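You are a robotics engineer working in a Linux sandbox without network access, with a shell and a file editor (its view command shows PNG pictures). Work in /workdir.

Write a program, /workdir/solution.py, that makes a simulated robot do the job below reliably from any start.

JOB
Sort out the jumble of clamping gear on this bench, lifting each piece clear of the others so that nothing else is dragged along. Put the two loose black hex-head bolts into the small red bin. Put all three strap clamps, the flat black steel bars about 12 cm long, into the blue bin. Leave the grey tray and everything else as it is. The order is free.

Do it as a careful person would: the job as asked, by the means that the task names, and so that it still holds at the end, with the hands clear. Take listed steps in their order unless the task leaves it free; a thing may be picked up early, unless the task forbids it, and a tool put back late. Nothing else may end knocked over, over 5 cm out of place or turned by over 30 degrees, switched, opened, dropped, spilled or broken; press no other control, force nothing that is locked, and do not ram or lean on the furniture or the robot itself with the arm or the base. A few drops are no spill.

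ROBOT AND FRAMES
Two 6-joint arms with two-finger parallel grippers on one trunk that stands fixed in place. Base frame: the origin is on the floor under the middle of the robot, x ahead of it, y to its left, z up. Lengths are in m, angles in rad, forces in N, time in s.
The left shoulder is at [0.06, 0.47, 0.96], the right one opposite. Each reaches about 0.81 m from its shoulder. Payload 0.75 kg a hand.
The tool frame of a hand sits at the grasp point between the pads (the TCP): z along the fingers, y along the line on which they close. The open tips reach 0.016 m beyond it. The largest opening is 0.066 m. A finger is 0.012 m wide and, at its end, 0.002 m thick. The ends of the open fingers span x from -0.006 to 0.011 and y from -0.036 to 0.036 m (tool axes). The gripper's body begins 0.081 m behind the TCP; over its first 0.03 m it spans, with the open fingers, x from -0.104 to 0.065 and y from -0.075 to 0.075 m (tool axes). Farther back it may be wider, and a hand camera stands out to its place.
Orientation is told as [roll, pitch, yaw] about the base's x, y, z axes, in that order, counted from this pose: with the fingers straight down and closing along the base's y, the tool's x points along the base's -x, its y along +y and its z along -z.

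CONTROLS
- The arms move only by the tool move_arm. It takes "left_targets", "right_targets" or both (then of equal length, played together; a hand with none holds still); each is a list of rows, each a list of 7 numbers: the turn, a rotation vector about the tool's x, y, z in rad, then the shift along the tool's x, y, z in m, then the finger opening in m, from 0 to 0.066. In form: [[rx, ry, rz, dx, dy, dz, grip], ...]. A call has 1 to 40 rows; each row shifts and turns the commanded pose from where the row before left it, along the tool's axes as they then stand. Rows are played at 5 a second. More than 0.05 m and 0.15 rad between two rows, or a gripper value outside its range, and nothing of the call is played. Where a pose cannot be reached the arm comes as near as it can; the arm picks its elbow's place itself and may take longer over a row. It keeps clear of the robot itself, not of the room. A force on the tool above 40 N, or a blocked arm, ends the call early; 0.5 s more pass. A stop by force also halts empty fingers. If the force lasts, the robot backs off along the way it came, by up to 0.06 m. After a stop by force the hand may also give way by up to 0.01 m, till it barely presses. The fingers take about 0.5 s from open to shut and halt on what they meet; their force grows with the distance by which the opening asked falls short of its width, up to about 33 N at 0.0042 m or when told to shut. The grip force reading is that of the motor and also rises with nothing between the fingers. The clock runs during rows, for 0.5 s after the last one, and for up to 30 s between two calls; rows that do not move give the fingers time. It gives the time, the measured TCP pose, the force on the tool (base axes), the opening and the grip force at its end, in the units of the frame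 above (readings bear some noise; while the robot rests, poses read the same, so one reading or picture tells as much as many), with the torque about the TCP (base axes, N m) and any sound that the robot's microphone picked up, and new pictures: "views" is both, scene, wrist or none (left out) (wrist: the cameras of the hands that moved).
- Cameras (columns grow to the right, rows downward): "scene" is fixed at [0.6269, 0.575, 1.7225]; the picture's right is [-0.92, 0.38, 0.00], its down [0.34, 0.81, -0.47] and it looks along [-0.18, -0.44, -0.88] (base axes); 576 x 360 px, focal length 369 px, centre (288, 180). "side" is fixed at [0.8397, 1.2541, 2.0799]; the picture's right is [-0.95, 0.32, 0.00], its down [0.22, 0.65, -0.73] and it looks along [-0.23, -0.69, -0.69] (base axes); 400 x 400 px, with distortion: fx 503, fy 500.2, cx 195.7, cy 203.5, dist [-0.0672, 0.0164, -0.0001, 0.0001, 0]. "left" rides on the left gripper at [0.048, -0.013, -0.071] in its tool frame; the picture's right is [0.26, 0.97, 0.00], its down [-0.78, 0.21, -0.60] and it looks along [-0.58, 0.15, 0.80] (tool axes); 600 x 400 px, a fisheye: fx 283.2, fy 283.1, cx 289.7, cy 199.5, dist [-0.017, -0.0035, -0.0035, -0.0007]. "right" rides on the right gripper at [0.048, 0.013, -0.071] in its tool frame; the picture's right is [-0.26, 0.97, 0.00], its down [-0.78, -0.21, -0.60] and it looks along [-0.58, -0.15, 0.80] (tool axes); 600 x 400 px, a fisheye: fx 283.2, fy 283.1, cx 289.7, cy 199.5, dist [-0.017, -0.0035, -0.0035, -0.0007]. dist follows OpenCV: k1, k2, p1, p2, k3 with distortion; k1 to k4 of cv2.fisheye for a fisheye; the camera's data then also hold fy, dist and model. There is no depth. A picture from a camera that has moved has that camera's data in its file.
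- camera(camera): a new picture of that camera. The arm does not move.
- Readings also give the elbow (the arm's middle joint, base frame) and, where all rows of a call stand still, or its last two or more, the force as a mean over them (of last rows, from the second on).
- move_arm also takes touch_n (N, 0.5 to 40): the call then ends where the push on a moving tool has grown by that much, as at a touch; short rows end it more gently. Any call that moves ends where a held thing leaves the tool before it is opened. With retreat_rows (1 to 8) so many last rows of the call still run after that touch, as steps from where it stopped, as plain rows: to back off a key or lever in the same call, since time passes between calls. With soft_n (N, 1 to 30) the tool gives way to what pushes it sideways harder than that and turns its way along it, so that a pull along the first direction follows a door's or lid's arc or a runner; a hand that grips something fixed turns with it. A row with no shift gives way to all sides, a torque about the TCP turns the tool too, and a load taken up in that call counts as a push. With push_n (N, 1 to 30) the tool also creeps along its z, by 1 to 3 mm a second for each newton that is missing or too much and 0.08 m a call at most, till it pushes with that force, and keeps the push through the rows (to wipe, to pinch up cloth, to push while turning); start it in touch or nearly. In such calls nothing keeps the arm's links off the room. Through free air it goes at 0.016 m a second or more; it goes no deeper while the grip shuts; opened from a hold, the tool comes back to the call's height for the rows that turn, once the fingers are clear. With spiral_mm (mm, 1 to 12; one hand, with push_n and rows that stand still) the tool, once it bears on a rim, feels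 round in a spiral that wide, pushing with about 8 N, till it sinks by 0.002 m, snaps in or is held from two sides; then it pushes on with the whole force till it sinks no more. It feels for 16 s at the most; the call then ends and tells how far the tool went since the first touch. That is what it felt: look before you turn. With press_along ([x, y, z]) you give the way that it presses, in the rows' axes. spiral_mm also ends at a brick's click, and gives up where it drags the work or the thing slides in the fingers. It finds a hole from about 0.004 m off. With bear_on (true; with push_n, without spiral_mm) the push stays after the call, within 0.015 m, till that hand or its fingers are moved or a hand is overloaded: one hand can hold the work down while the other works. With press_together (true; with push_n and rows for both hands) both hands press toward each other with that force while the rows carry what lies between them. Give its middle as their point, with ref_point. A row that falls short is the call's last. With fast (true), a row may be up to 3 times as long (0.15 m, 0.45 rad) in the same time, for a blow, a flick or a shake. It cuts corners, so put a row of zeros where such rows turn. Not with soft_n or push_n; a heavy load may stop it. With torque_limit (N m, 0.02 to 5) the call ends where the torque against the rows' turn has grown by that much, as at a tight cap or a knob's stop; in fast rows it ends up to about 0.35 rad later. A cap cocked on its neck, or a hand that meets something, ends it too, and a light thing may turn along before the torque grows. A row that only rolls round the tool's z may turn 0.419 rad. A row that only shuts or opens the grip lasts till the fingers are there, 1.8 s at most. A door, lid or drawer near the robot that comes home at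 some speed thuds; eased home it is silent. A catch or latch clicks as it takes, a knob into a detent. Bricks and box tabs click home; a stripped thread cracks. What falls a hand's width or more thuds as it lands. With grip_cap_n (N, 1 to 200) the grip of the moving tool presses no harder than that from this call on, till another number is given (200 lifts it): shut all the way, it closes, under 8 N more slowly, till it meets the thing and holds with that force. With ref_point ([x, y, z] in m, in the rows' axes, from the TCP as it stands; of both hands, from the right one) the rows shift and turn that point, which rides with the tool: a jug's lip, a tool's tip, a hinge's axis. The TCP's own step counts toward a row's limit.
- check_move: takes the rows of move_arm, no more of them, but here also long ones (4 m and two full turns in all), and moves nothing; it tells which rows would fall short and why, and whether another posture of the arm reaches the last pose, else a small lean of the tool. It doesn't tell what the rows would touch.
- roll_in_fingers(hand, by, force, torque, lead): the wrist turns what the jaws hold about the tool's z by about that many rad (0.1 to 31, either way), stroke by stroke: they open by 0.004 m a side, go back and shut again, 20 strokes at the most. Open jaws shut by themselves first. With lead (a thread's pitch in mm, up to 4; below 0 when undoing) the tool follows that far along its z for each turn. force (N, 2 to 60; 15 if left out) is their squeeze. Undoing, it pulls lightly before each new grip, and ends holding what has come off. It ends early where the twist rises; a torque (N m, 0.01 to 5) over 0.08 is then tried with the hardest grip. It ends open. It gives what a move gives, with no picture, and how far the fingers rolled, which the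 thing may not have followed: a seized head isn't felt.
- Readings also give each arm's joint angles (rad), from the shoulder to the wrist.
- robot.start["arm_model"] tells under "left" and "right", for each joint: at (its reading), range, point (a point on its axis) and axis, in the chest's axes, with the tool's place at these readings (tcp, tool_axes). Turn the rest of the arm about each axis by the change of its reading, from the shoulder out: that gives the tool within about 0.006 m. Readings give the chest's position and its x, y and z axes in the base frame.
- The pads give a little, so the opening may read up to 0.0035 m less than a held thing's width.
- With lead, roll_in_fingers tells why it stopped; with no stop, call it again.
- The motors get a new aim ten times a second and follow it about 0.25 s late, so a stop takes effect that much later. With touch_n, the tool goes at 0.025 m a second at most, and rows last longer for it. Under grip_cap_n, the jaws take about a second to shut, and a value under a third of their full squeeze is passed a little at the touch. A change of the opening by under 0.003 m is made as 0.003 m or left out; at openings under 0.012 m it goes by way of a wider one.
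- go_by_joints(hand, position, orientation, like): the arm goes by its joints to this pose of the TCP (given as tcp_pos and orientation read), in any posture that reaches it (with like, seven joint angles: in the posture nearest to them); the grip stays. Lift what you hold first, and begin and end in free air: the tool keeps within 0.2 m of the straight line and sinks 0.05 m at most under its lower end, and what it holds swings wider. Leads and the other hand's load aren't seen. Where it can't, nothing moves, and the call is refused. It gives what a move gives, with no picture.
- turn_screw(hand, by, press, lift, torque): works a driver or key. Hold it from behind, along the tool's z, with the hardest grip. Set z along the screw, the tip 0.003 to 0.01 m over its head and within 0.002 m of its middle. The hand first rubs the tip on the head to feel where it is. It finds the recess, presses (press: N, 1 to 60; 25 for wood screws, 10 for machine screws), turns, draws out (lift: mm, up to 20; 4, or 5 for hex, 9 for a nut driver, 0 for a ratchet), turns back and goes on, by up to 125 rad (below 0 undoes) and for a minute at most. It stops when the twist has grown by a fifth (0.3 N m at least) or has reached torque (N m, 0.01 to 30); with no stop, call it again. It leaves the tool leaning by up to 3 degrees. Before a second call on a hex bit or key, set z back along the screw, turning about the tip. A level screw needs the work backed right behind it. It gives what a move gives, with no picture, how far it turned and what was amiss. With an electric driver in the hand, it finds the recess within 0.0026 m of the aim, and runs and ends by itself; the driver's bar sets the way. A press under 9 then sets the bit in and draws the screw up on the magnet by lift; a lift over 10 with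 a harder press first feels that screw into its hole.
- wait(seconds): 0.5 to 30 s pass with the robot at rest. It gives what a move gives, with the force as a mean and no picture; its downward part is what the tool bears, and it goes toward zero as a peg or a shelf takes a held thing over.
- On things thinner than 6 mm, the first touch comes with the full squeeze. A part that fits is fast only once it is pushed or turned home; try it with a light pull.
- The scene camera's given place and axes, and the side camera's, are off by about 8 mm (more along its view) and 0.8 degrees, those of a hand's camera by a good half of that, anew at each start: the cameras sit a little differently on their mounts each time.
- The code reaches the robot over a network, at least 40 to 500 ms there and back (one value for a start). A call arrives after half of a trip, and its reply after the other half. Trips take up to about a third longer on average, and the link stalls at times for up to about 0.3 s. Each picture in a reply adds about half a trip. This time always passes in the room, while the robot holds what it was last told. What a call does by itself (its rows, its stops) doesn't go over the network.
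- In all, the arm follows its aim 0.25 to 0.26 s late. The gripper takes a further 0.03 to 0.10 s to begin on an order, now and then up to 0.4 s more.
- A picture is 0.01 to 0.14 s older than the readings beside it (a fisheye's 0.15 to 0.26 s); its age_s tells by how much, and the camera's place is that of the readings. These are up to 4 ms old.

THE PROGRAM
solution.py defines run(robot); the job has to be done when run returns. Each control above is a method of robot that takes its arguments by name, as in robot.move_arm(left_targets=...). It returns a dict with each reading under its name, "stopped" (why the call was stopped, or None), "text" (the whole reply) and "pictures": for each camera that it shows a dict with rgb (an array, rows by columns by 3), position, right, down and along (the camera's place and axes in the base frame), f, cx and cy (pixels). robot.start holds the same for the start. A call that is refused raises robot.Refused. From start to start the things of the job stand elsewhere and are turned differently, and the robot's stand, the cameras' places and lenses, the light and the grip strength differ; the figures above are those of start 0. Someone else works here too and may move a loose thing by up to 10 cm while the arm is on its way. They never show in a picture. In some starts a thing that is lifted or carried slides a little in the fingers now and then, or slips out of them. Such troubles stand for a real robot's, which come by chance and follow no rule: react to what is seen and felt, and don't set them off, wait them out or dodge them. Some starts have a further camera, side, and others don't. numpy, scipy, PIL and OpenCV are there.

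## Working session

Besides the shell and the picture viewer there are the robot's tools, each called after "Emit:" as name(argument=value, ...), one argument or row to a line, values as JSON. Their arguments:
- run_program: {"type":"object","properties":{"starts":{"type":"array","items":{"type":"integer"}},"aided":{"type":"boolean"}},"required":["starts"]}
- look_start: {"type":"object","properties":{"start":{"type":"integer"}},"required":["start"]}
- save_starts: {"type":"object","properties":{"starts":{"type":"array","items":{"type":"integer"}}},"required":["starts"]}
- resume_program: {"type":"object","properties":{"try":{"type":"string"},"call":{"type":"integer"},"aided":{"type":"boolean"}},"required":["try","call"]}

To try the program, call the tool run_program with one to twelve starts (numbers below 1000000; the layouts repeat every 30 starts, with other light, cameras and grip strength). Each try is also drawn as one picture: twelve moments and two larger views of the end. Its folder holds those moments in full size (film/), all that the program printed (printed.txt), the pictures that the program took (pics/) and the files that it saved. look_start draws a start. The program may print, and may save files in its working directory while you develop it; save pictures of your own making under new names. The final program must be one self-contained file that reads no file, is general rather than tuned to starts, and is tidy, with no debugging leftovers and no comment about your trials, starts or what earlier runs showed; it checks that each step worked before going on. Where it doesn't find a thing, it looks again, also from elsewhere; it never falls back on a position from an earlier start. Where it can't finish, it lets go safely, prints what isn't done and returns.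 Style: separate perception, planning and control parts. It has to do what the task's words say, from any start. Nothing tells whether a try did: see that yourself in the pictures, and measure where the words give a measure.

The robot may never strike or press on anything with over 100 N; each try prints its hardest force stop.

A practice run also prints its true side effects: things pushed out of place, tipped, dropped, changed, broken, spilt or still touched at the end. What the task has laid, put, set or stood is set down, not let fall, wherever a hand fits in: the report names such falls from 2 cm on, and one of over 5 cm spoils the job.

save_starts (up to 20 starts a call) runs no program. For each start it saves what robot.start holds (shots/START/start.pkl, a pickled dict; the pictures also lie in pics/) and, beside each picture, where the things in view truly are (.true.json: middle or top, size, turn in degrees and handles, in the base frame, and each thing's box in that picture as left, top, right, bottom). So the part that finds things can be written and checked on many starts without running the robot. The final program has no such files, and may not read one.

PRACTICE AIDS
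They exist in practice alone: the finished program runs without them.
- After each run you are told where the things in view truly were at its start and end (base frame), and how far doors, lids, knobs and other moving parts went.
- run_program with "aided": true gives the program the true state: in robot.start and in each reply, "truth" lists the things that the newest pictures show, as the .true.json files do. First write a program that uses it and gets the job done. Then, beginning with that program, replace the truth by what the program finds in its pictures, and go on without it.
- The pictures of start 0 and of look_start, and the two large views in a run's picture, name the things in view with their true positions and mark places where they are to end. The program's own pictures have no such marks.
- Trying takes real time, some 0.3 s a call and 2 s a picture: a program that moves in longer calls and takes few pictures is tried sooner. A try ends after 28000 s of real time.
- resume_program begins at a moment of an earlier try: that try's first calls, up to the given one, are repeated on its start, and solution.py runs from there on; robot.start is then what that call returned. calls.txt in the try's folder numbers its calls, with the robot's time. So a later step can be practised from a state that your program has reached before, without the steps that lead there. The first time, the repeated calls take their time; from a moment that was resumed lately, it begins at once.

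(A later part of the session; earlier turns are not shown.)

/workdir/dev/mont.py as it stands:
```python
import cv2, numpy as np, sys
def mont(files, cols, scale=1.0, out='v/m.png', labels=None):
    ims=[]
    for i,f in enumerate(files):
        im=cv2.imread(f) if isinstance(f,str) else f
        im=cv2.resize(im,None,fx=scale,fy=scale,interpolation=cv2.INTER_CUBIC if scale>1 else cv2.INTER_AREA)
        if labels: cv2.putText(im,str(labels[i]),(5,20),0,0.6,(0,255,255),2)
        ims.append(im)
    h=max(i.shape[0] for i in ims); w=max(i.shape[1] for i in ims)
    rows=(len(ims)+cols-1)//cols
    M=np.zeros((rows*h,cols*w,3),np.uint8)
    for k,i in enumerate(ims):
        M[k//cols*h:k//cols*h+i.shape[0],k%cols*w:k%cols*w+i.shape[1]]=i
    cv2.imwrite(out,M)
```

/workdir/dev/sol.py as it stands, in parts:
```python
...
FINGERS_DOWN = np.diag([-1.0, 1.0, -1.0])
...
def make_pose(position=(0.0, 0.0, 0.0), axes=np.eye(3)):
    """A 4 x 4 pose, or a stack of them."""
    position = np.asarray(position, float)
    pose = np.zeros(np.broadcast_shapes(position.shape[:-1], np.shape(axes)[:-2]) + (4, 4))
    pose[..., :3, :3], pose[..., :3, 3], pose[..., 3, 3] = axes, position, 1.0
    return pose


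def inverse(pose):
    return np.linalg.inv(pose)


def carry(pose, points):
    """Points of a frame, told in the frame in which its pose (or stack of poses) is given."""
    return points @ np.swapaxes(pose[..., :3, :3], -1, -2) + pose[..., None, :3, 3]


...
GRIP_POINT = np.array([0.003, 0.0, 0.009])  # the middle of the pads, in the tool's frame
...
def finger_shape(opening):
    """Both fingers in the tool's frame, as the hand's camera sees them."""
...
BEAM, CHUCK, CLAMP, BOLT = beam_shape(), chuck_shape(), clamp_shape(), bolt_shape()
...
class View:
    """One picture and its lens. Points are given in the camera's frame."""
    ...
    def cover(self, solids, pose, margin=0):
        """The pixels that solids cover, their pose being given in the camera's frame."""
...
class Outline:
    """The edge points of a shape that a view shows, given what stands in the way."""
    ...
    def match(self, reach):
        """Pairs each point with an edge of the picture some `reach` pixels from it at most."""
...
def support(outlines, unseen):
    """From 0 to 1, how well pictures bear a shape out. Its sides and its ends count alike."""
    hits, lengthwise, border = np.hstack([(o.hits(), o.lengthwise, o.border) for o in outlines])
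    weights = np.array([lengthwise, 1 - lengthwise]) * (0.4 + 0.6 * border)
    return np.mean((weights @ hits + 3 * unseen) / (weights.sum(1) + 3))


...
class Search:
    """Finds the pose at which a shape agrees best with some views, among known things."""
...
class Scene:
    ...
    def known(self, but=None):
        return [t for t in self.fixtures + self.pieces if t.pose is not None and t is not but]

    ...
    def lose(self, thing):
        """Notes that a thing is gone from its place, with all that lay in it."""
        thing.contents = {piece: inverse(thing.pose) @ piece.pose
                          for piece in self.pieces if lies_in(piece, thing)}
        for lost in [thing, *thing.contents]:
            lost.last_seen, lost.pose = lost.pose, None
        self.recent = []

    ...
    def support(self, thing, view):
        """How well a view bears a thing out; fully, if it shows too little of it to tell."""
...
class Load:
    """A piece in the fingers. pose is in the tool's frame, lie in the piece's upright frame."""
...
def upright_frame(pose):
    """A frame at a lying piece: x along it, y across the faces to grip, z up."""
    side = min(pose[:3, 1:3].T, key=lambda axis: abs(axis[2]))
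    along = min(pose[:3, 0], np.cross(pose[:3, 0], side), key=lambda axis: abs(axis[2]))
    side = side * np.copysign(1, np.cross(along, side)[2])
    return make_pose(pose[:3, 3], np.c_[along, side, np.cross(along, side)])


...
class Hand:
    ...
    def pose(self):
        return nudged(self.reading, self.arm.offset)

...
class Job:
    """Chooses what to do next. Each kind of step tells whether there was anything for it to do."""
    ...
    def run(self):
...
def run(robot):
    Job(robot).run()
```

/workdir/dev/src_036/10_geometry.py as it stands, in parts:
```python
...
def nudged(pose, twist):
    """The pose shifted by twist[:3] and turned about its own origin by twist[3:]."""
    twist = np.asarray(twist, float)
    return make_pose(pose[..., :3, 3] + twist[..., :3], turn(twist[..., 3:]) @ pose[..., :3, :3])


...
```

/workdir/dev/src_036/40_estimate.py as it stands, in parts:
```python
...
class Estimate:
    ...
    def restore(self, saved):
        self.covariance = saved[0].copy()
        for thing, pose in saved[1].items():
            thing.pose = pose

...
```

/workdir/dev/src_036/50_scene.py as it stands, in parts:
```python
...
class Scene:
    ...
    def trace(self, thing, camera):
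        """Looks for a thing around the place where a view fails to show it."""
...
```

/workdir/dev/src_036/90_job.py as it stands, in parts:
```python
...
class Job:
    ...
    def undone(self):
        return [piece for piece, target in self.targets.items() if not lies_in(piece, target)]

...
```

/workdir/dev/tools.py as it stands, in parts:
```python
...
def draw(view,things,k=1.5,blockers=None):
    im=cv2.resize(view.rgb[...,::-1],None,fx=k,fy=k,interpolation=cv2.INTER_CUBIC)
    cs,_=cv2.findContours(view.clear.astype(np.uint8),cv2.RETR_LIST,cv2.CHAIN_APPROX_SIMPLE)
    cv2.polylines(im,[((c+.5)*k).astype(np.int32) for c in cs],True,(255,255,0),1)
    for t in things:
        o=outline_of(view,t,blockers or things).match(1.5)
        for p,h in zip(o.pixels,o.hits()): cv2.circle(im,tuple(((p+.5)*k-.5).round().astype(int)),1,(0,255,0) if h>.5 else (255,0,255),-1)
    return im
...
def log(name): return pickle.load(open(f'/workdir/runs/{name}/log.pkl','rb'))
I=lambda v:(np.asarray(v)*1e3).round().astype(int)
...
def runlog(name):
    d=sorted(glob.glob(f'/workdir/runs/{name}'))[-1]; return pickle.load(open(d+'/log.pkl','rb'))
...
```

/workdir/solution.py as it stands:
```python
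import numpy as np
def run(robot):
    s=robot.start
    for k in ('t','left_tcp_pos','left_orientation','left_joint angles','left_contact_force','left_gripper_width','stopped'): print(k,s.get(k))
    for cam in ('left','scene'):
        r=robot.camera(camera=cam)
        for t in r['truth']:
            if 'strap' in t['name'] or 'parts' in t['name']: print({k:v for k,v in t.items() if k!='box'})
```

Emit:
resume_program(
  try="036_start228",
  call=87,
  aided=true,
)

```text
start 228: the program ran to its end; ended at 228 s after 2 calls; force stops 3, the hardest at 40 N; side effects: strap shown is still touched; picture: runs/038_start228/film.png
truly, at the start (base frame, m): long hex bolt middle [0.475, -0.135, 0.791], turned -120.0 degrees; reject bin middle [0.506, -0.372, 0.806], turned 137.0 degrees; long hex bolt middle [0.538, -0.13, 0.791], turned -70.0 degrees; strap clamp middle [0.524, 0.047, 0.799], turned 180.0 degrees; parts bin middle [0.704, 0.229, 0.812], turned 138.0 degrees; strap clamp middle [0.475, -0.026, 0.799], turned -90.0 degrees; strap clamp middle [0.538, -0.026, 0.799], turned -90.0 degrees; empty tap holder middle [0.09, 0.099, 1.273], turned -180.0 degrees; first bench front tapping arm lower bar middle [0.393, -0.05, 1.335], turned to -0.0 degrees (shut 9.0, open -56.0); first bench front tapping arm chuck middle [0.09, 0.099, 1.31], turned to -0.0 degrees (shut 0.0, open 360.0); first bench front tapping arm gas spring rod middle [0.554, -0.066, 1.283], turned to -0.0 degrees (shut -80.0, open 80.0); first bench front tapping arm elbow middle [0.609, -0.155, 1.24], turned to -0.0 degrees (shut -64.0, open 236.0); first bench front tapping arm gas spring middle [0.463, -0.021, 1.385], slid to -0.0 (shut -0.12, open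 0.12); first bench front tapping arm upper bar middle [0.397, -0.051, 1.431], turned to -0.0 degrees (shut -61.0, open 14.0); report tray middle [0.505, -0.06, 0.793], turned -90.0 degrees; empty tap holder middle [0.495, 0.34, 0.813], turned 180.0 degrees
truly, at the end (base frame, m): long hex bolt middle [0.475, -0.135, 0.791], turned -120.0 degrees; reject bin middle [0.506, -0.372, 0.806], turned 137.0 degrees; long hex bolt middle [0.538, -0.13, 0.791], turned -70.0 degrees; strap clamp middle [0.738, 0.226, 0.898], turned 136.0 degrees; parts bin middle [0.704, 0.229, 0.812], turned 138.0 degrees; strap clamp middle [0.671, 0.182, 0.799], turned -51.0 degrees; strap clamp middle [0.697, 0.212, 0.799], turned -41.0 degrees; first bench front tapping arm housing middle [0.757, 0.095, 1.095], turned to 0.0 degrees (shut -110.0, open 110.0); empty tap holder middle [0.495, 0.34, 0.813], turned 180.0 degrees; setting block middle [0.725, -0.39, 0.802], turned -132.0 degrees; first bench front tapping arm power switch middle [0.833, 0.23, 1.19], turned to 0.0 degrees (shut 0.0, open 90.0); shop rag middle [0.717, -0.051, 0.787], its own corners [[0.765, -0.018, 0.777], [0.685, -0.061, 0.777], [0.62, -0.09, 0.777], [0.792, -0.1, 0.777]], 49% lying open; shop rag middle [0.717, -0.259, 0.789], its own corners [[0.756, -0.19, 0.787], [0.67, -0.242, 0.777], [0.745, -0.33, 0.777], [0.661, -0.247, 0.777]], 40% lying open; first bench left drawer middle [0.55, 0.166, 0.602], slid to 0.0 (shut 0.0, open 0.38); first bench right drawer middle [0.55, -0.266, 0.602], slid to 0.0 (shut 0.0, open 0.38); first bench rear tapping arm housing middle [0.72, -0.62, 1.095], turned to 0.0 degrees (shut -110.0, open 110.0)
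truly, parts that move: first bench front tapping arm lower bar turns from 9 (shut) to -56 (open) degrees: -0 at the start, -0 to -0 on the way, -0 at the end; first bench front tapping arm chuck turns from 0 (shut) to 360 (open) degrees: -0 at the start, -0 to -0 on the way, -0 at the end; first bench front tapping arm gas spring rod turns from -80 (shut) to 80 (open) degrees: -0 at the start, -0 to -0 on the way, -0 at the end; first bench front tapping arm elbow turns from -64 (shut) to 236 (open) degrees: -0 at the start, -0 to -0 on the way, -0 at the end; first bench front tapping arm gas spring slides from -120 (shut) to 120 (open) mm: -0 at the start, -0 to -0 on the way, -0 at the end; first bench front tapping arm upper bar turns from -61 (shut) to 14 (open) degrees: -0 at the start, -0 to -0 on the way, -0 at the end; first bench rear tapping arm housing turns from -110 (shut) to 110 (open) degrees: 0 at the start, 0 to 0 on the way, 0 at the end; first bench right drawer slides from 0 (shut) to 380 (open) mm: 0 at the start, 0 to 0 on the way, 0 at the end
t 227.6
left_tcp_pos [0.7264, 0.2422, 0.9165]
left_orientation [-0.056, -0.843, -0.738]
left_joint angles [0.209, 0.951, 0.0, 0.742, 0.627, 0.808, -0.845]
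left_contact_force [-5.4, -0.6, -12.4]
left_gripper_width 0.0198
stopped None
{'name': 'strap clamp', 'centre': [0.738, 0.226, 0.898], 'size': [0.124, 0.02, 0.04], 'yaw': 136.0, 'tilt': 1, 'foot_top_z': [0.878, 0.919]}
{'name': 'parts bin', 'centre': [0.704, 0.229, 0.812], 'size': [0.157, 0.212, 0.072], 'yaw': 138.0, 'tilt': 0, 'foot_top_z': [0.776, 0.848]}
{'name': 'strap clamp', 'centre': [0.671, 0.182, 0.799], 'size': [0.124, 0.02, 0.04], 'yaw': -51.0, 'tilt': 0, 'foot_top_z': [0.779, 0.819]}
{'name': 'strap clamp', 'centre': [0.697, 0.212, 0.799], 'size': [0.124, 0.02, 0.04], 'yaw': -41.0, 'tilt': 0, 'foot_top_z': [0.779, 0.819]}
{'name': 'strap clamp', 'centre': [0.738, 0.226, 0.898], 'size': [0.124, 0.02, 0.04], 'yaw': 136.0, 'tilt': 1, 'foot_top_z': [0.878, 0.919]}
{'name': 'parts bin', 'centre': [0.704, 0.229, 0.812], 'size': [0.157, 0.212, 0.072], 'yaw': 138.0, 'tilt': 0, 'foot_top_z': [0.776, 0.848]}
{'name': 'strap clamp', 'centre': [0.671, 0.182, 0.799], 'size': [0.124, 0.02, 0.04], 'yaw': -51.0, 'tilt': 0, 'foot_top_z': [0.779, 0.819]}
{'name': 'strap clamp', 'centre': [0.697, 0.212, 0.799], 'size': [0.124, 0.02, 0.04], 'yaw': -41.0, 'tilt': 0, 'foot_top_z': [0.779, 0.819]}
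```

Emit:
resume_program(
  try="036_start228",
  call=80,
  aided=true,
)

```text
start 228: the program ran to its end; ended at 213 s after 2 calls; force stops 3, the hardest at 40 N; side effects: strap shown is still touched; picture: runs/039_start228/film.png
truly, at the start (base frame, m): long hex bolt middle [0.475, -0.135, 0.791], turned -120.0 degrees; reject bin middle [0.506, -0.372, 0.806], turned 137.0 degrees; long hex bolt middle [0.538, -0.13, 0.791], turned -70.0 degrees; strap clamp middle [0.524, 0.047, 0.799], turned 180.0 degrees; parts bin middle [0.704, 0.229, 0.812], turned 138.0 degrees; strap clamp middle [0.475, -0.026, 0.799], turned -90.0 degrees; strap clamp middle [0.538, -0.026, 0.799], turned -90.0 degrees; empty tap holder middle [0.09, 0.099, 1.273], turned -180.0 degrees; first bench front tapping arm lower bar middle [0.393, -0.05, 1.335], turned to -0.0 degrees (shut 9.0, open -56.0); first bench front tapping arm chuck middle [0.09, 0.099, 1.31], turned to -0.0 degrees (shut 0.0, open 360.0); first bench front tapping arm gas spring rod middle [0.554, -0.066, 1.283], turned to -0.0 degrees (shut -80.0, open 80.0); first bench front tapping arm elbow middle [0.609, -0.155, 1.24], turned to -0.0 degrees (shut -64.0, open 236.0); first bench front tapping arm gas spring middle [0.463, -0.021, 1.385], slid to -0.0 (shut -0.12, open 0.12); first bench front tapping arm upper bar middle [0.397, -0.051, 1.431], turned to -0.0 degrees (shut -61.0, open 14.0); report tray middle [0.505, -0.06, 0.793], turned -90.0 degrees; empty tap holder middle [0.495, 0.34, 0.813], turned 180.0 degrees
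truly, at the end (base frame, m): long hex bolt middle [0.475, -0.135, 0.791], turned -120.0 degrees; reject bin middle [0.506, -0.372, 0.806], turned 137.0 degrees; long hex bolt middle [0.538, -0.13, 0.791], turned -70.0 degrees; strap clamp middle [0.527, 0.026, 0.799], turned -178.0 degrees; parts bin middle [0.704, 0.229, 0.812], turned 138.0 degrees; strap clamp middle [0.671, 0.182, 0.799], turned -51.0 degrees; strap clamp middle [0.697, 0.212, 0.799], turned -41.0 degrees; report tray middle [0.505, -0.06, 0.793], turned -90.0 degrees; shop rag middle [0.717, -0.051, 0.787], its own corners [[0.765, -0.018, 0.777], [0.685, -0.061, 0.777], [0.62, -0.09, 0.777], [0.792, -0.1, 0.777]], 49% lying open; first bench left drawer middle [0.55, 0.166, 0.602], slid to 0.0 (shut 0.0, open 0.38); setting block middle [0.725, -0.39, 0.802], turned -132.0 degrees; empty tap holder middle [0.495, 0.34, 0.813], turned 180.0 degrees; shop rag middle [0.717, -0.259, 0.789], its own corners [[0.756, -0.19, 0.787], [0.67, -0.242, 0.777], [0.745, -0.33, 0.777], [0.661, -0.247, 0.777]], 40% lying open; first bench right drawer middle [0.55, -0.266, 0.602], slid to 0.0 (shut 0.0, open 0.38); first bench rear tapping arm housing middle [0.72, -0.62, 1.095], turned to 0.0 degrees (shut -110.0, open 110.0); first bench front tapping arm housing middle [0.757, 0.095, 1.095], turned to 0.0 degrees (shut -110.0, open 110.0)
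truly, parts that move: first bench front tapping arm lower bar turns from 9 (shut) to -56 (open) degrees: -0 at the start, -0 to -0 on the way, -0 at the end; first bench front tapping arm chuck turns from 0 (shut) to 360 (open) degrees: -0 at the start, -0 to -0 on the way, -0 at the end; first bench front tapping arm gas spring rod turns from -80 (shut) to 80 (open) degrees: -0 at the start, -0 to -0 on the way, -0 at the end; first bench front tapping arm elbow turns from -64 (shut) to 236 (open) degrees: -0 at the start, -0 to -0 on the way, -0 at the end; first bench front tapping arm gas spring slides from -120 (shut) to 120 (open) mm: -0 at the start, -0 to -0 on the way, -0 at the end; first bench front tapping arm upper bar turns from -61 (shut) to 14 (open) degrees: -0 at the start, -0 to -0 on the way, -0 at the end; first bench rear tapping arm housing turns from -110 (shut) to 110 (open) degrees: 0 at the start, 0 to 0 on the way, 0 at the end; first bench right drawer slides from 0 (shut) to 380 (open) mm: 0 at the start, 0 to 0 on the way, 0 at the end
t 213.1
left_tcp_pos [0.5106, 0.0332, 0.8132]
left_orientation [0.009, -0.75, 0.023]
left_joint angles [0.953, 0.92, 0.0, 1.119, -0.866, 0.845, 1.491]
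left_contact_force [-3.4, 2.6, 5.8]
left_gripper_width 0.0198
stopped None
{'name': 'strap clamp', 'centre': [0.527, 0.026, 0.799], 'size': [0.124, 0.02, 0.04], 'yaw': -178.0, 'tilt': 0, 'foot_top_z': [0.779, 0.819]}
{'name': 'parts bin', 'centre': [0.704, 0.229, 0.812], 'size': [0.157, 0.212, 0.072], 'yaw': 138.0, 'tilt': 0, 'foot_top_z': [0.776, 0.848]}
{'name': 'strap clamp', 'centre': [0.671, 0.182, 0.799], 'size': [0.124, 0.02, 0.04], 'yaw': -51.0, 'tilt': 0, 'foot_top_z': [0.779, 0.819]}
{'name': 'strap clamp', 'centre': [0.697, 0.212, 0.799], 'size': [0.124, 0.02, 0.04], 'yaw': -41.0, 'tilt': 0, 'foot_top_z': [0.779, 0.819]}
{'name': 'strap clamp', 'centre': [0.527, 0.026, 0.799], 'size': [0.124, 0.02, 0.04], 'yaw': -178.0, 'tilt': 0, 'foot_top_z': [0.779, 0.819]}
{'name': 'parts bin', 'centre': [0.704, 0.229, 0.812], 'size': [0.157, 0.212, 0.072], 'yaw': 138.0, 'tilt': 0, 'foot_top_z': [0.776, 0.848]}
{'name': 'strap clamp', 'centre': [0.671, 0.182, 0.799], 'size': [0.124, 0.02, 0.04], 'yaw': -51.0, 'tilt': 0, 'foot_top_z': [0.779, 0.819]}
{'name': 'strap clamp', 'centre': [0.697, 0.212, 0.799], 'size': [0.124, 0.02, 0.04], 'yaw': -41.0, 'tilt': 0, 'foot_top_z': [0.779, 0.819]}
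```

```bash
cd /workdir && cp dev/safe_036.py solution.py; python3 -c "
import cv2,numpy as np
ims=[cv2.imread('runs/036_start228/pics/%s_left.png'%n) for n in ('076','079','093','095','098','102')]
cv2.imwrite('v/a228.png',np.vstack([np.hstack(ims[:3]),np.hstack(ims[3:])]))
"; cat runs/036_start228/pics/098_left.json; sed -n 72,100p runs/037_start228/out.txt | grep -v '^    [lr] c' | cut -c1-220
```

```text
{"position": [0.4271, 0.017, 0.8694], "right": [-0.221, 0.9611, -0.1662], "down": [0.1531, 0.2025, 0.9673], "along": [0.9632, 0.1883, -0.192], "f": 283.2, "cx": 289.7, "cy": 199.5, "fy": 283.1, "dist": [-0.017, -0.0035, -0.0035, -0.0007], "model": "fisheye", "age_s": 0.219}PLACE s1 [667 188 796] 128
  look 13 c52 [656 194 927] [-8  6 -4 27 -7 19] tray:0.67 blue:0.89 s1:0.72 1.4s
TAKE s0 [519  57 796] 0 cost 3.8 [32  7 17] lean [ 0.52 -0.  ]
  look 14 c55 [515  53 883] [ -4   4   1  10 -29  -1] tray:0.84 s0:0.70 1.3s
  look 15 c57 [510  54 848] [ -4   4   1   9 -30  -3] tray:0.87 s0:0.73 b4:0.88 1.4s
LOSE s0
PLACE s0 [523  37 796] 0
TAKE s0 [523  37 796] 0 cost 1.5 [36 21  0] lean [-0.52  0.  ]
  look 16 c68 [519  36 877] [ -5   5   1  -4 -30  -6] tray:0.89 blue:0.77 s0:0.61 b4:0.89 1.5s
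  look 17 c70 [521  35 856] [ -5   5   1  -4 -29  -5] tray:0.89 s0:0.70 b4:0.86 1.2s
LOSE s0
DELIVER blue bin
```

View /workdir/v/a228.png

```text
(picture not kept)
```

```bash
cd /workdir && export OMP_NUM_THREADS=1 && cat dev/rp.py; cat > dev/y1.py <<'EOF'
"""state of logged run 037 up to a call, pickled; used with the pictures of run 036"""
from tools import *
import sol
LOG,CALLS=runlog('037_start228')
class Done(BaseException): pass
class R:
    class Refused(Exception): pass
    start=CALLS[0][2]; i=0
    def nxt(s):
        s.i+=1
        if s.i==67: raise Done
        return CALLS[s.i][2]
    def camera(s,**k): return s.nxt()
    def move_arm(s,**k): return s.nxt()
job=Job(R())
try: job.run()
except Done: pass
sc=job.scene
print([(t.name,I(t.pose[:3,3])) for t in sc.known()])
pickle.dump(dict(cov=sc.estimate.covariance,poses=[t.pose for t in sc.cameras+sc.fixtures+sc.pieces],reading=job.workers[0].camera.reading),open('y1.pkl','wb'))
EOF
cd dev && time python3 y1.py
```

```text
"""replay plan_carry from a logged look: rp.py run look [to_follow]"""
from tools import *
def state(name,i):
    L,C=runlog(name); e=L[i]; arm=ArmModel(C[0][2],e['side']); q=arm.joints(e['reading']); arm.offset=twist_between(e['reading'],e['pose'])
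    obs=[Thing(n,SH[n],p) for n,p in e['things']]; load=None
    if e['load']:
        sh=SH[e['load'][0]]; j=i
        while L[j-1]['load']: j-=1
        p=L[j]['pose']@L[j]['load'][1]; p=settled(sh,p); load=Load(Thing('x',sh),e['load'][1],inverse(levelled(p))@p)
    return arm,q,obs,load,e
if __name__=='__main__':
    arm,q,obs,load,e=state(sys.argv[1],int(sys.argv[2])); B=next(t for t in obs if t.shape is (BLUE_BIN if load.shape.heavy else RED_BIN))
    print(q.round(2),I(load.pose[:3,3]),I(obs[0].pose[:3,3]),I(B.pose[:3,3]))
    c,l,w=place_options(arm,q,load,e['width'],B,obs,int(sys.argv[3]),BENCH_TOP+FLOOR); pts=hand_points(e['width']+RELEASE_PLAY/2,load)
    for i in np.argsort(c+l)[:6]:
        p=arm.tool_pose(w[i,-1])@load.pose
        print('%.1f+%.1f'%(c[i],l[i]),I(p[:3,3]),p[:2,0].round(1),w[i,0].round(2),[round(float(crowding(arm.swept(w[i],pts),[t]).max()),1) for t in obs],'route %.1f'%plan_route(arm,q,w[i,0],e['width'],obs,load)[0])
[('tapping arm', array([ 591, -183,  776])), ('tray', array([502, -50, 776])), ('blue bin', array([700, 238, 776])), ('red bin', array([ 504, -361,  776])), ('strap clamp', array([523,  37, 796])), ('strap clamp', array([668, 189, 797])), ('strap clamp', array([694, 219, 796])), ('bolt', array([ 475, -120,  790])), ('bolt', array([ 533, -115,  790]))]
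real	1m9.007s
user	1m6.328s
sys	0m2.233s
```

```bash
cd /workdir && export OMP_NUM_THREADS=1 && cat > dev/y2.py <<'EOF'
from tools import *
import sol,json
from PIL import Image
LOG,CALLS=runlog('037_start228')
class R:
    class Refused(Exception): pass
    start=CALLS[0][2]
def pic(n):
    d='/workdir/runs/036_start228/pics/%s_left'%n; p=json.load(open(d+'.json')); p['rgb']=np.array(Image.open(d+'.png').convert('RGB')); return p
job=Job(R()); sc=job.scene; S=pickle.load(open('y1.pkl','rb')); w=job.workers[0]; h=w.hand
nom=inverse(h.reading)@View(R.start['pictures']['left']).pose
sc.estimate.covariance=S['cov']; w.camera.reading=S['reading']
for t,p in zip(sc.cameras+sc.fixtures+sc.pieces,S['poses']): t.pose=p
def where(p): return '%s %d z%s'%(I(p[:3,3]),np.degrees(np.arctan2(p[1,0],p[0,0])),p[2,:3].round(2))
_c=Search.candidates
def cand(s,*a):
    f=_c(s,*a); print('   cand','; '.join('%.2f %s'%(a,where(p)) for a,p in f[:4])); return f
Search.candidates=cand
ims=[]; c=sc.clamps[0]
def look(n,width):
    p=pic(n); h.reading=View(p).pose@inverse(nom); h.width=width; h.picture=lambda:p; w.look(); v=w.camera.view
    print(n,I(h.pose[:3,3]),I(w.arm.offset),' '.join('%s:%.2f'%(t.name[:4],x) for t in sc.known() for x in [sc.support(t,v)] if x<1),c.pose is not None and where(c.pose),h.load and where(h.pose@h.load.pose),'blue',I(sc.blue_bin.pose[:2,3]))
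    im=draw(v,sc.known(),1)
    if h.load:
        v=copy.copy(v); v.clear=v.lens_area&~v.cover(finger_shape(width).solids,inverse(w.camera.mount),4)
        o=Outline(v,CLAMP,h.pose@h.load.pose).match(1.5); print('   load support %.2f'%support([o],.3))
        for p in o.pixels: cv2.circle(im,tuple(p.round().astype(int)),2,(0,255,255),-1)
    ims.append(im)
if __name__=='__main__':
    look('093',.066); look('095',.066); look('098',.036)
    h.reading=make_pose([0.5106, 0.0332, 0.8132],Rotation.from_euler('xyz',[0.009, -0.75, 0.023]).as_matrix()@FINGERS_DOWN)
    print('grip point in clamp frame',I(carry(inverse(c.pose)@h.pose,GRIP_POINT[None])))
    h.load=Load(c,inverse(h.pose)@c.pose,inverse(upright_frame(c.pose))@c.pose); sc.lose(c)
    for n in ('102','105','107','109'): look(n,.0198)
    cv2.imwrite('/workdir/v/a228.png',np.vstack([np.hstack(ims[:3]),np.hstack([ims[3],ims[5],ims[6]])]))
EOF
cd dev && python3 y2.py
```

```text
093 [526  35 878] [ -4   3   1  -7 -27  -9] tapp:0.62 tray:0.90 blue:0.77 stra:0.72 [522  38 796] 1 z[-0.  0.  1.] None blue [700 238]
   cand 0.58 [520  36 796] 1 z[0. 0. 1.]; 0.55 [507  36 796] -179 z[ 0. -0.  1.]; 0.53 [525  37 796] -179 z[ 0. -0.  1.]; 0.47 [511  36 796] 5 z[-0.  0.  1.]
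095 [507  31 887] [ -5   3   1 -10 -27 -13] tapp:0.66 tray:0.91 blue:0.79 stra:0.66 [520  36 796] 1 z[0. 0. 1.] None blue [700 238]
098 [505  36 852] [ -5   3   1  -9 -24 -15] tray:0.90 stra:0.57 bolt:0.84 [520  36 797] 1 z[0. 0. 1.] None blue [700 238]
grip point in clamp frame [[-11   0   9]]
102 [504  36 859] [ -4   4   1  -7 -27 -12] tray:0.87 bolt:0.85 False [520  40 839] 2 z[-0.09  0.13  0.99] blue [700 238]
   load support 0.59
105 [660  74 937] [ -5   4   1   1 -23 -12] blue:0.79 False [679  67 921] -12 z[ 0.13 -0.13  0.98] blue [700 238]
   load support 0.70
107 [714 252 893] [ -6   5  -1  14 -17  -5] blue:0.84 False [726 241 875] -34 z[-0.03 -0.08  1.  ] blue [700 238]
   load support 0.69
109 [720 247 916] [ -6   5  -1  13 -14  -3] blue:0.84 False [732 235 894] -44 z[-0.04 -0.01  1.  ] blue [700 238]
   load support 0.69
```

View /workdir/v/a228.png

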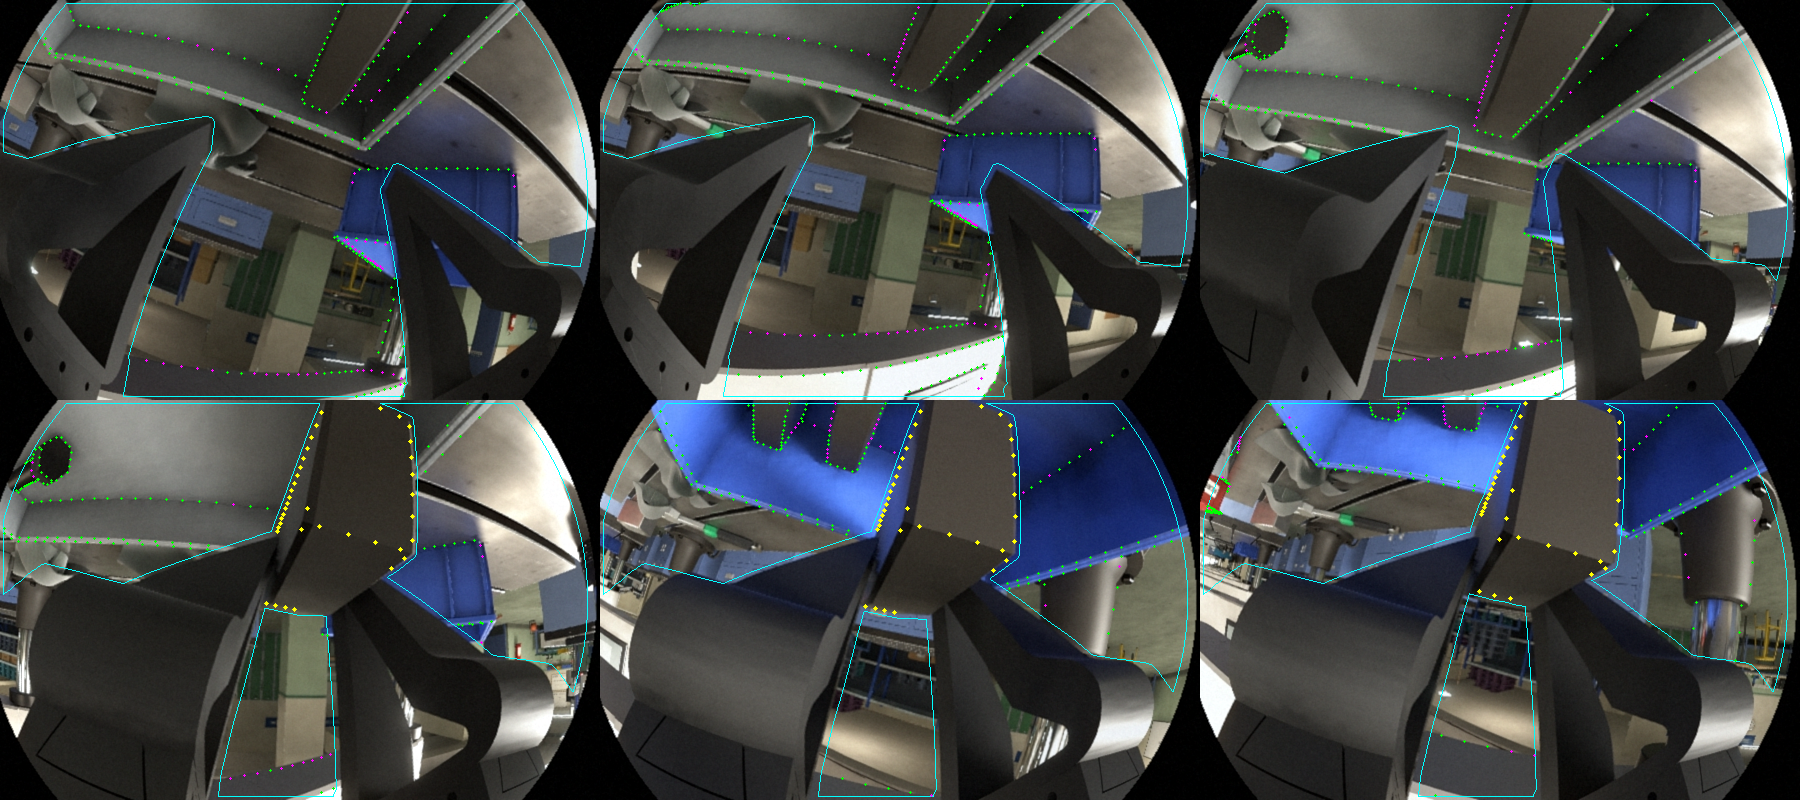

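```bash
cd /workdir && export OMP_NUM_THREADS=1 && cat > dev/y3.py <<'EOF'
from y2 import *
saved=sc.estimate.saved(); rd=w.camera.reading
for d in [(0,0,0),(.002,.002,0),(-.002,.003,.02),(0,-.003,-.03),(.003,.004,-.02),(-.003,0,.04),(.004,0,0)]:
    sc.estimate.restore(saved); w.camera.reading=rd
    c.pose=nudged(c.pose,np.array([d[0],d[1],0,0,0,d[2]])); print(d); look('093',.066)
EOF
cd dev && python3 y3.py | cut -c1-200; cat ../src/20_models.py | sed -n 1,125p
```

```text
(0, 0, 0)
093 [526  35 878] [ -4   3   1  -7 -27  -9] tapp:0.62 tray:0.90 blue:0.77 stra:0.72 [522  38 796] 1 z[-0.  0.  1.] None blue [700 238]
(0.002, 0.002, 0)
093 [525  36 878] [ -5   5   0  -9 -28 -11] tapp:0.64 tray:0.89 blue:0.77 stra:0.69 [525  39 796] 1 z[-0.  0.  1.] None blue [700 238]
(-0.002, 0.003, 0.02)
093 [525  37 878] [ -5   6   1 -10 -27 -13] tapp:0.64 tray:0.78 blue:0.77 stra:0.71 [521  40 796] 1 z[-0.  0.  1.] None blue [700 238]
(0, -0.003, -0.03)
   cand 0.63 [521  37 796] 3 z[0. 0. 1.]; 0.62 [510  36 796] -177 z[ 0. -0.  1.]; 0.59 [496  35 796] -176 z[ 0. -0.  1.]; 0.57 [526  37 796] -177 z[ 0. -0.  1.]
093 [525  36 878] [ -5   4   0  -7 -27  -9] tapp:0.60 tray:0.91 blue:0.77 stra:0.68 [521  37 796] 3 z[0. 0. 1.] None blue [700 238]
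(0.003, 0.004, -0.02)
093 [525  38 878] [ -6   6   1 -11 -28 -14] tapp:0.64 tray:0.78 blue:0.77 stra:0.65 [526  40 796] 0 z[0. 0. 1.] None blue [700 239]
(-0.003, 0, 0.04)
093 [525  36 878] [ -5   4   0  -8 -28 -10] tapp:0.62 tray:0.90 blue:0.77 stra:0.67 [520  37 797] 2 z[0. 0. 1.] None blue [700 238]
(0.004, 0, 0)
093 [525  35 878] [ -5   3   1  -7 -27  -9] tapp:0.63 tray:0.90 blue:0.77 stra:0.68 [527  38 796] 1 z[0. 0. 1.] None blue [700 238]
# --------------------------------------------------------------------------------------
# Shapes of the things and of the hand
# --------------------------------------------------------------------------------------

BENCH_TOP = 0.776
WALL = 0.0034  # from a bin's outline to its inner face
LIP = 0.0038  # how far its rim stands out
FLOOR = 0.0035
FULL_OPENING = 0.066
GRIP_POINT = np.array([0.003, 0.0, 0.009])  # the middle of the pads, in the tool's frame


def prism(profile, ys):
    """The corners of a profile in the x-z plane, drawn out along y."""
    return [(x, y, z) for x, z in profile for y in ys]


def ring(radius, count, phase=0.0):
    angles = phase + np.arange(count) * 2 * np.pi / count
    return radius * np.c_[np.cos(angles), np.sin(angles)]


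def rectangle(half_x, half_y):
    """Each side's two ends and its outward normal, at height zero."""
    corners = np.array([(1, -1, 0), (1, 1, 0), (-1, 1, 0), (-1, -1, 0)]) * [half_x, half_y, 0]
    return [(a, b, unit(a + b)) for a, b in zip(corners, np.roll(corners, -1, 0))]


def bin_shape(length, width, height, tint):
    """An open box, with its origin under the middle of its floor.

    from_inside and from_outside are the box with the room on the other side of its walls filled.
    """
    x, y, top = length / 2, width / 2, height * UP
    solids, edges = [box((-x + WALL, x - WALL), (-y + WALL, y - WALL), (-0.002, 0.001))], []
    for (a, b, out), (c, d, _), (e, f, _) in zip(
            *(rectangle(x - inset, y - inset) for inset in (-LIP, WALL, 0.001))):
        solids.append([c, d, e, f] + [corner + top for corner in (a, b, c, d)])
        back = unit(a - b)
        edges += [(a + top, b + top, UP, out), (c + top, d + top, UP, UP), (e, f, out, -UP),
                  (e, e + top, out, back), (c + FLOOR * UP, d + FLOOR * UP, -out, -out)]
    shape = Shape(solids, length / 22, tint, edges)
    shape.half, shape.height = np.array([x, y]), height
    shape.rank, shape.step, shape.yaw_range = CONTAINER, 0.008 + length / 20, (0, np.pi)
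    shape.core = box((-0.88, 0.88), (-0.85, 0.85), (0.15, 0.9)) * (x, y, height)
    banks = [[corner + end for corner in (c, d, 2 * c, 2 * d) for end in (top, -top)]
             for c, d, _ in rectangle(x - WALL, y - WALL)]
    shape.from_inside = Shape(solids[:1] + banks, 0.1)
    shape.from_outside = Shape([shape.corners], 0.1)
    return shape


def beam_shape():
    """A tapping arm's white beam, along x, with its origin on the bench under its free end."""
    def column(*levels):
        return [(x - 0.6, y, z) for radius, z in levels for x, y in ring(radius, 12)]

    def body(part):
        return [(x, side * y, z) for x, y, top in part for side in (-1, 1) for z in (0.249, top)]

    stations = [(-0.646, 0.012, 0.364), (-0.633, 0.033, 0.364), (-0.612, 0.046, 0.364),
                (-0.535, 0.046, 0.398), (-0.17, 0.046, 0.398), (-0.135, 0.043, 0.372),
                (-0.04, 0.04, 0.372), (-0.014, 0.028, 0.372), (-0.003, 0.01, 0.372)]
    solids = [body(stations[:6]), body(stations[5:]), column((0.07, 0.0), (0.07, 0.012)),
              column((0.041, 0.012), (0.028, 0.09)), column((0.021, 0.09), (0.021, 0.215))]
    edges = [(a, b, n, m) for corners in solids for a, b, n, m in Solid(corners).edges()
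             if not (a[0] == b[0] == stations[5][0] or 0 < a[2] == b[2] < 0.24)]
    face = np.array([0.0, -1.0, 0.0])
    screen = prism([(-0.536, 0.293), (-0.332, 0.293), (-0.332, 0.396), (-0.536, 0.396)], [-0.048])
    edges += [(a, b, face, face) for a, b in zip(screen, np.roll(screen, -1, 0))]
    shape = Shape(solids, 0.02, "light", edges)
    shape.polarity, shape.play = np.digitize(shape.points[:, 2], (0.09, 0.24)) - 1, 0.002
    shape.core = box(np.linspace(-0.61, -0.05, 9), [0.0], [0.275])
    shape.yaw_range = (0.5 * np.pi, 1.5 * np.pi)  # its column stands at the back
    keep_out = [(x * 1.02 + 0.007, side * (y + 0.007), z)
                for x, y, _ in stations for side in (-1, 1) for z in (0.242, 0.8)]
    shape.bulk, shape.margin = Shape([column((0.05, 0.0), (0.04, 0.24)), keep_out], 0.1), 0.027
    return shape


def chuck_shape():
    """The chuck and motor that hang from a tapping arm, with the origin at their lower end."""
    shape = Shape([[(x, y, z) for x, y in ring(0.045, 12) for z in (-0.02, 0.35)]], 0.1)
    shape.margin = 0.015
    return shape


def piece_shape(solids, spacing, attitudes):
    """A loose steel piece. Its waist is the part that the fingers take."""
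    shape = Shape(solids, spacing, "steel")
    heights = FLOOR - 0.0005 - (attitudes[:, 2] @ shape.corners.T).min(1)
    shape.rank, shape.step = PIECE, spacing + 0.002
    shape.lies = make_pose(np.outer(heights, UP), attitudes)
    return shape


def clamp_shape():
    """A strap clamp standing on its straight edge, nose along x, about its centre of mass."""
    profile = np.array([(-0.062, 0.0), (0.062, 0.0), (0.062, 0.0222), (0.0335, 0.0338),
                        (-0.0195, 0.0396), (-0.062, 0.034)]) - (-0.0025, 0.0175)
    attitudes = about(0, np.array([0.0, 0.5, -0.5]) * np.pi)
    shape = piece_shape([prism(profile, (-0.0095, 0.0095))], 0.005, attitudes)
    shape.core = box(np.linspace(-0.05, 0.055, 4), [0.0], (-0.009, 0.006))
    shape.waist, shape.heavy = box([0.0], (-0.01, 0.01), (-0.0175, 0.0203)), True
    return shape


def bolt_shape():
    """A hex-head bolt pointing along x, about its centre of mass."""
    head = [(x, y, z) for x in (-0.023, -0.013) for y, z in ring(0.0134, 6)]
    shank = [(x, y, z) for x in (-0.0135, 0.037) for y, z in ring(0.0075, 10)]
    shape = piece_shape([head, shank], 0.004, about(1, np.array([0.08, -np.pi / 2])))
    shape.core = np.vstack([box(np.linspace(-0.008, 0.032, 4), [0], [0]),
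                            box([-0.018], (-0.008, 0.008), [0])])
    shape.waist, shape.heavy = box((-0.027, 0.037), (-0.0075, 0.0075), (-0.005, 0.005)), False
    return shape


def finger_shape(opening):
    """Both fingers in the tool's frame, as the hand's camera sees them."""
    solids, edges = [], []
    for side in (-1, 1):
        def at(*points):
            return (np.array(points) * 1e-3 + (0, opening / 2, 0)) * (1, side, 1)
```

```bash
cd /workdir
python3 - <<'EOF'
import glob,re
for f in sorted(glob.glob('runs/0[1-3]*/out.txt')):
    if int(f[5:8])<18: continue
    L=[l for l in open(f) if not re.match(r'    [lr] c',l)]; out=[]; dl=False
    for i,l in enumerate(L):
        if l.startswith('DELIVER'): dl=True
        if l.startswith('TAKE'): dl=False
        m=re.match(r'PLACE (\w\d)',l)
        if m and dl and 'carry' in L[i-1]:
            nx=next((x for x in L[i+1:] if x.startswith('  look')),''); s=re.search(m[1]+r':(\S+)',nx)
            j=L.index(nx,i) if nx else i; lost=any(x.startswith('LOSE '+m[1]) for x in L[i+1:j])
            out.append(m[1][0]+(s[1][1:] if s else '-')+'L'*lost); dl=False
    print(f[5:-8],*out)
EOF
```

```text
018_start18 s-L s.70 s- b.73 b.78L
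018_start38 s.60 s- s.57 b.74 b.55
018_start4 s.55 s.69 s.83L b.80 b.62
018_start8 s- s- s.76 b.81L b.60
020_start104 s.82 s.77 s.73 b.74 b.67
020_start109 s.67 s.74 s.70L b.86 b.62
020_start91 s.63 s.83 s.57 b.78 b.58
020_start96 s.69 s.47 s.67 b.86 b.71
020_start97 s.84 s.63 s.82 b.76L b.76
020_start99 s.61 s.54 s.67 b.74 b.82L b.74
021_start106 s.75 s.23 s- b.73 b.62
021_start110 s.71 s.60 s.89 b.78L b.81L
021_start111 s.70 s.71 s.80 b.64 b.81
021_start113 s.87 s- s- b.85 b.68
021_start129 s.70 s.71 s.68L b.79 b.73
021_start95 s.56 s-L s.59 b.78L b.77
026_start114 s.67 s.82 s.79 b.70 b.77
026_start115 s.75 s.66 s.63 b.59 b.57
026_start116 s.75 s.66 s.64 b.79L b.82
026_start117 s.86 s.83 s.68 b.68 b.57
026_start125 s.73 s.58 s.68 b.77 b-L
026_start159 s.66 s.69L s.68 b.76 b.79
027_start11 b.80L b.87L
027_start14 b.73
027_start20 b-L
027_start27 b.79 b.72L
028_start11 b.77 b.81L
028_start14 b.82 b.61
028_start20 b.75 b.78L
031_start208 s.62 s.64 b.77 b.86L
031_start209 s.78 s.72L s- b.68 b.68
032_start208 s.73 s-L s.55 b.61 b.65
032_start209 s- s.77L s.82 b.79L b.64
032_start95 s-L s.70 s-L s.66L b.82 b.85
035_start223
037_start228 s- s.72 s- b.81 b.82
```

```bash
cd /workdir && export OMP_NUM_THREADS=1 && cat > dev/y4.py <<'EOF'
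"""collect looks with a clamp in the fingers (first two of each carry), and whether the clamp was taken the right way round"""
from tools import *
out=[]
for d in sorted(glob.glob('/workdir/runs/0[1-3]*/log.pkl')):
    name=d.split('/')[-2]
    if int(name[:3])<18 or int(name[:3]) in (22,23,24,25,27,28,35): continue
    L,C=runlog(name)
    for i,e in enumerate(L):
        if e['load'] and 'clamp' in e['load'][0] and not L[i-1]['load']:
            seq=[]; j=i
            while j<len(L) and L[j]['load'] and j<i+4:
                x=L[j]; r=C[x['call']][2]; T=[t for t in r.get('truth',[]) if 'strap' in t['name']]
                t=min(T,key=lambda t:np.linalg.norm(t['centre']-x['pose'][:3,3]),default=None)
                if t and np.linalg.norm(t['centre']-x['pose'][:3,3])>.05: t=None
                seq.append(dict(pic=r['pictures'][x['side']],mount=x['mount'],width=x['width'],pose=x['pose'],load0=x['load0'],load=x['load'][1],true=t)); j+=1
            p=e['pose']@e['load0']; t=seq[0]['true']
            ok=None if t is None else bool(-np.cos(np.radians(t['yaw']))*p[0,0]-np.sin(np.radians(t['yaw']))*p[1,0]>0)
            out.append((name,i,ok,seq))
pickle.dump(out,open('held.pkl','wb')); print(len(out),collections.Counter(o[2] for o in out),[o[:2] for o in out if o[2] is False])
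EOF
cd dev && python3 y4.py; sed -n 1,90p ../src/10_geometry.py
```

```text
86 Counter({True: 68, None: 16, False: 2}) [('020_start97', 11), ('026_start159', 20)]
# --------------------------------------------------------------------------------------
# Geometry
# --------------------------------------------------------------------------------------

UP = np.array([0.0, 0.0, 1.0])
FINGERS_DOWN = np.diag([-1.0, 1.0, -1.0])
OVERHEAD, PIECE, CONTAINER = range(3)  # ranks of things, as they cover each other from above


def unit(v):
    return v / (np.linalg.norm(v, axis=-1, keepdims=True) + 1e-12)


def angle_of(cosine):
    return np.arccos(np.clip(cosine, -1, 1))


def turn(vectors):
    """The matrices of rotation vectors."""
    vectors = np.asarray(vectors, float)
    return Rotation.from_rotvec(vectors.reshape(-1, 3)).as_matrix().reshape(vectors.shape + (3,))


def about(axis, angles):
    """Turns about the x, y or z axis, given by its number."""
    axes, i, j = np.zeros(np.shape(angles) + (3, 3)), (axis + 1) % 3, (axis + 2) % 3
    axes[..., axis, axis] = 1.0
    axes[..., i, i] = axes[..., j, j] = np.cos(angles)
    axes[..., j, i], axes[..., i, j] = np.sin(angles), -np.sin(angles)
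    return axes


def turn_vector(matrix):
    return Rotation.from_matrix(matrix).as_rotvec()


def make_pose(position=(0.0, 0.0, 0.0), axes=np.eye(3)):
    """A 4 x 4 pose, or a stack of them."""
    position = np.asarray(position, float)
    pose = np.zeros(np.broadcast_shapes(position.shape[:-1], np.shape(axes)[:-2]) + (4, 4))
    pose[..., :3, :3], pose[..., :3, 3], pose[..., 3, 3] = axes, position, 1.0
    return pose


def inverse(pose):
    return np.linalg.inv(pose)


def carry(pose, points):
    """Points of a frame, told in the frame in which its pose (or stack of poses) is given."""
    return points @ np.swapaxes(pose[..., :3, :3], -1, -2) + pose[..., None, :3, 3]


def lowest(poses, points):
    """For each pose, the height of the lowest of the points that it carries."""
    return (poses[..., 2, :3] @ points.T).min(-1) + poses[..., 2, 3]


def nudged(pose, twist):
    """The pose shifted by twist[:3] and turned about its own origin by twist[3:]."""
    twist = np.asarray(twist, float)
    return make_pose(pose[..., :3, 3] + twist[..., :3], turn(twist[..., 3:]) @ pose[..., :3, :3])


def shifted(pose, shift):
    return make_pose(pose[..., :3, 3] + shift, pose[..., :3, :3])


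def twist_between(a, b):
    return np.r_[b[:3, 3] - a[:3, 3], turn_vector(b[:3, :3] @ a[:3, :3].T)]


def gap_between(a, b):
    """Distance and angle from one pose to another."""
    twist = twist_between(a, b)
    return np.linalg.norm(twist[:3]), np.linalg.norm(twist[3:])


def within(a, b, distance, angle):
    return bool(np.less(gap_between(a, b), (distance, angle)).all())


def box(xs, ys, zs):
    """All points with these coordinates."""
    return np.array(list(itertools.product(xs, ys, zs)), float)


def combinations(*values):
    """Every way to choose one of each list of values, as one array for each list."""
    return np.array(list(itertools.product(*values))).T
```

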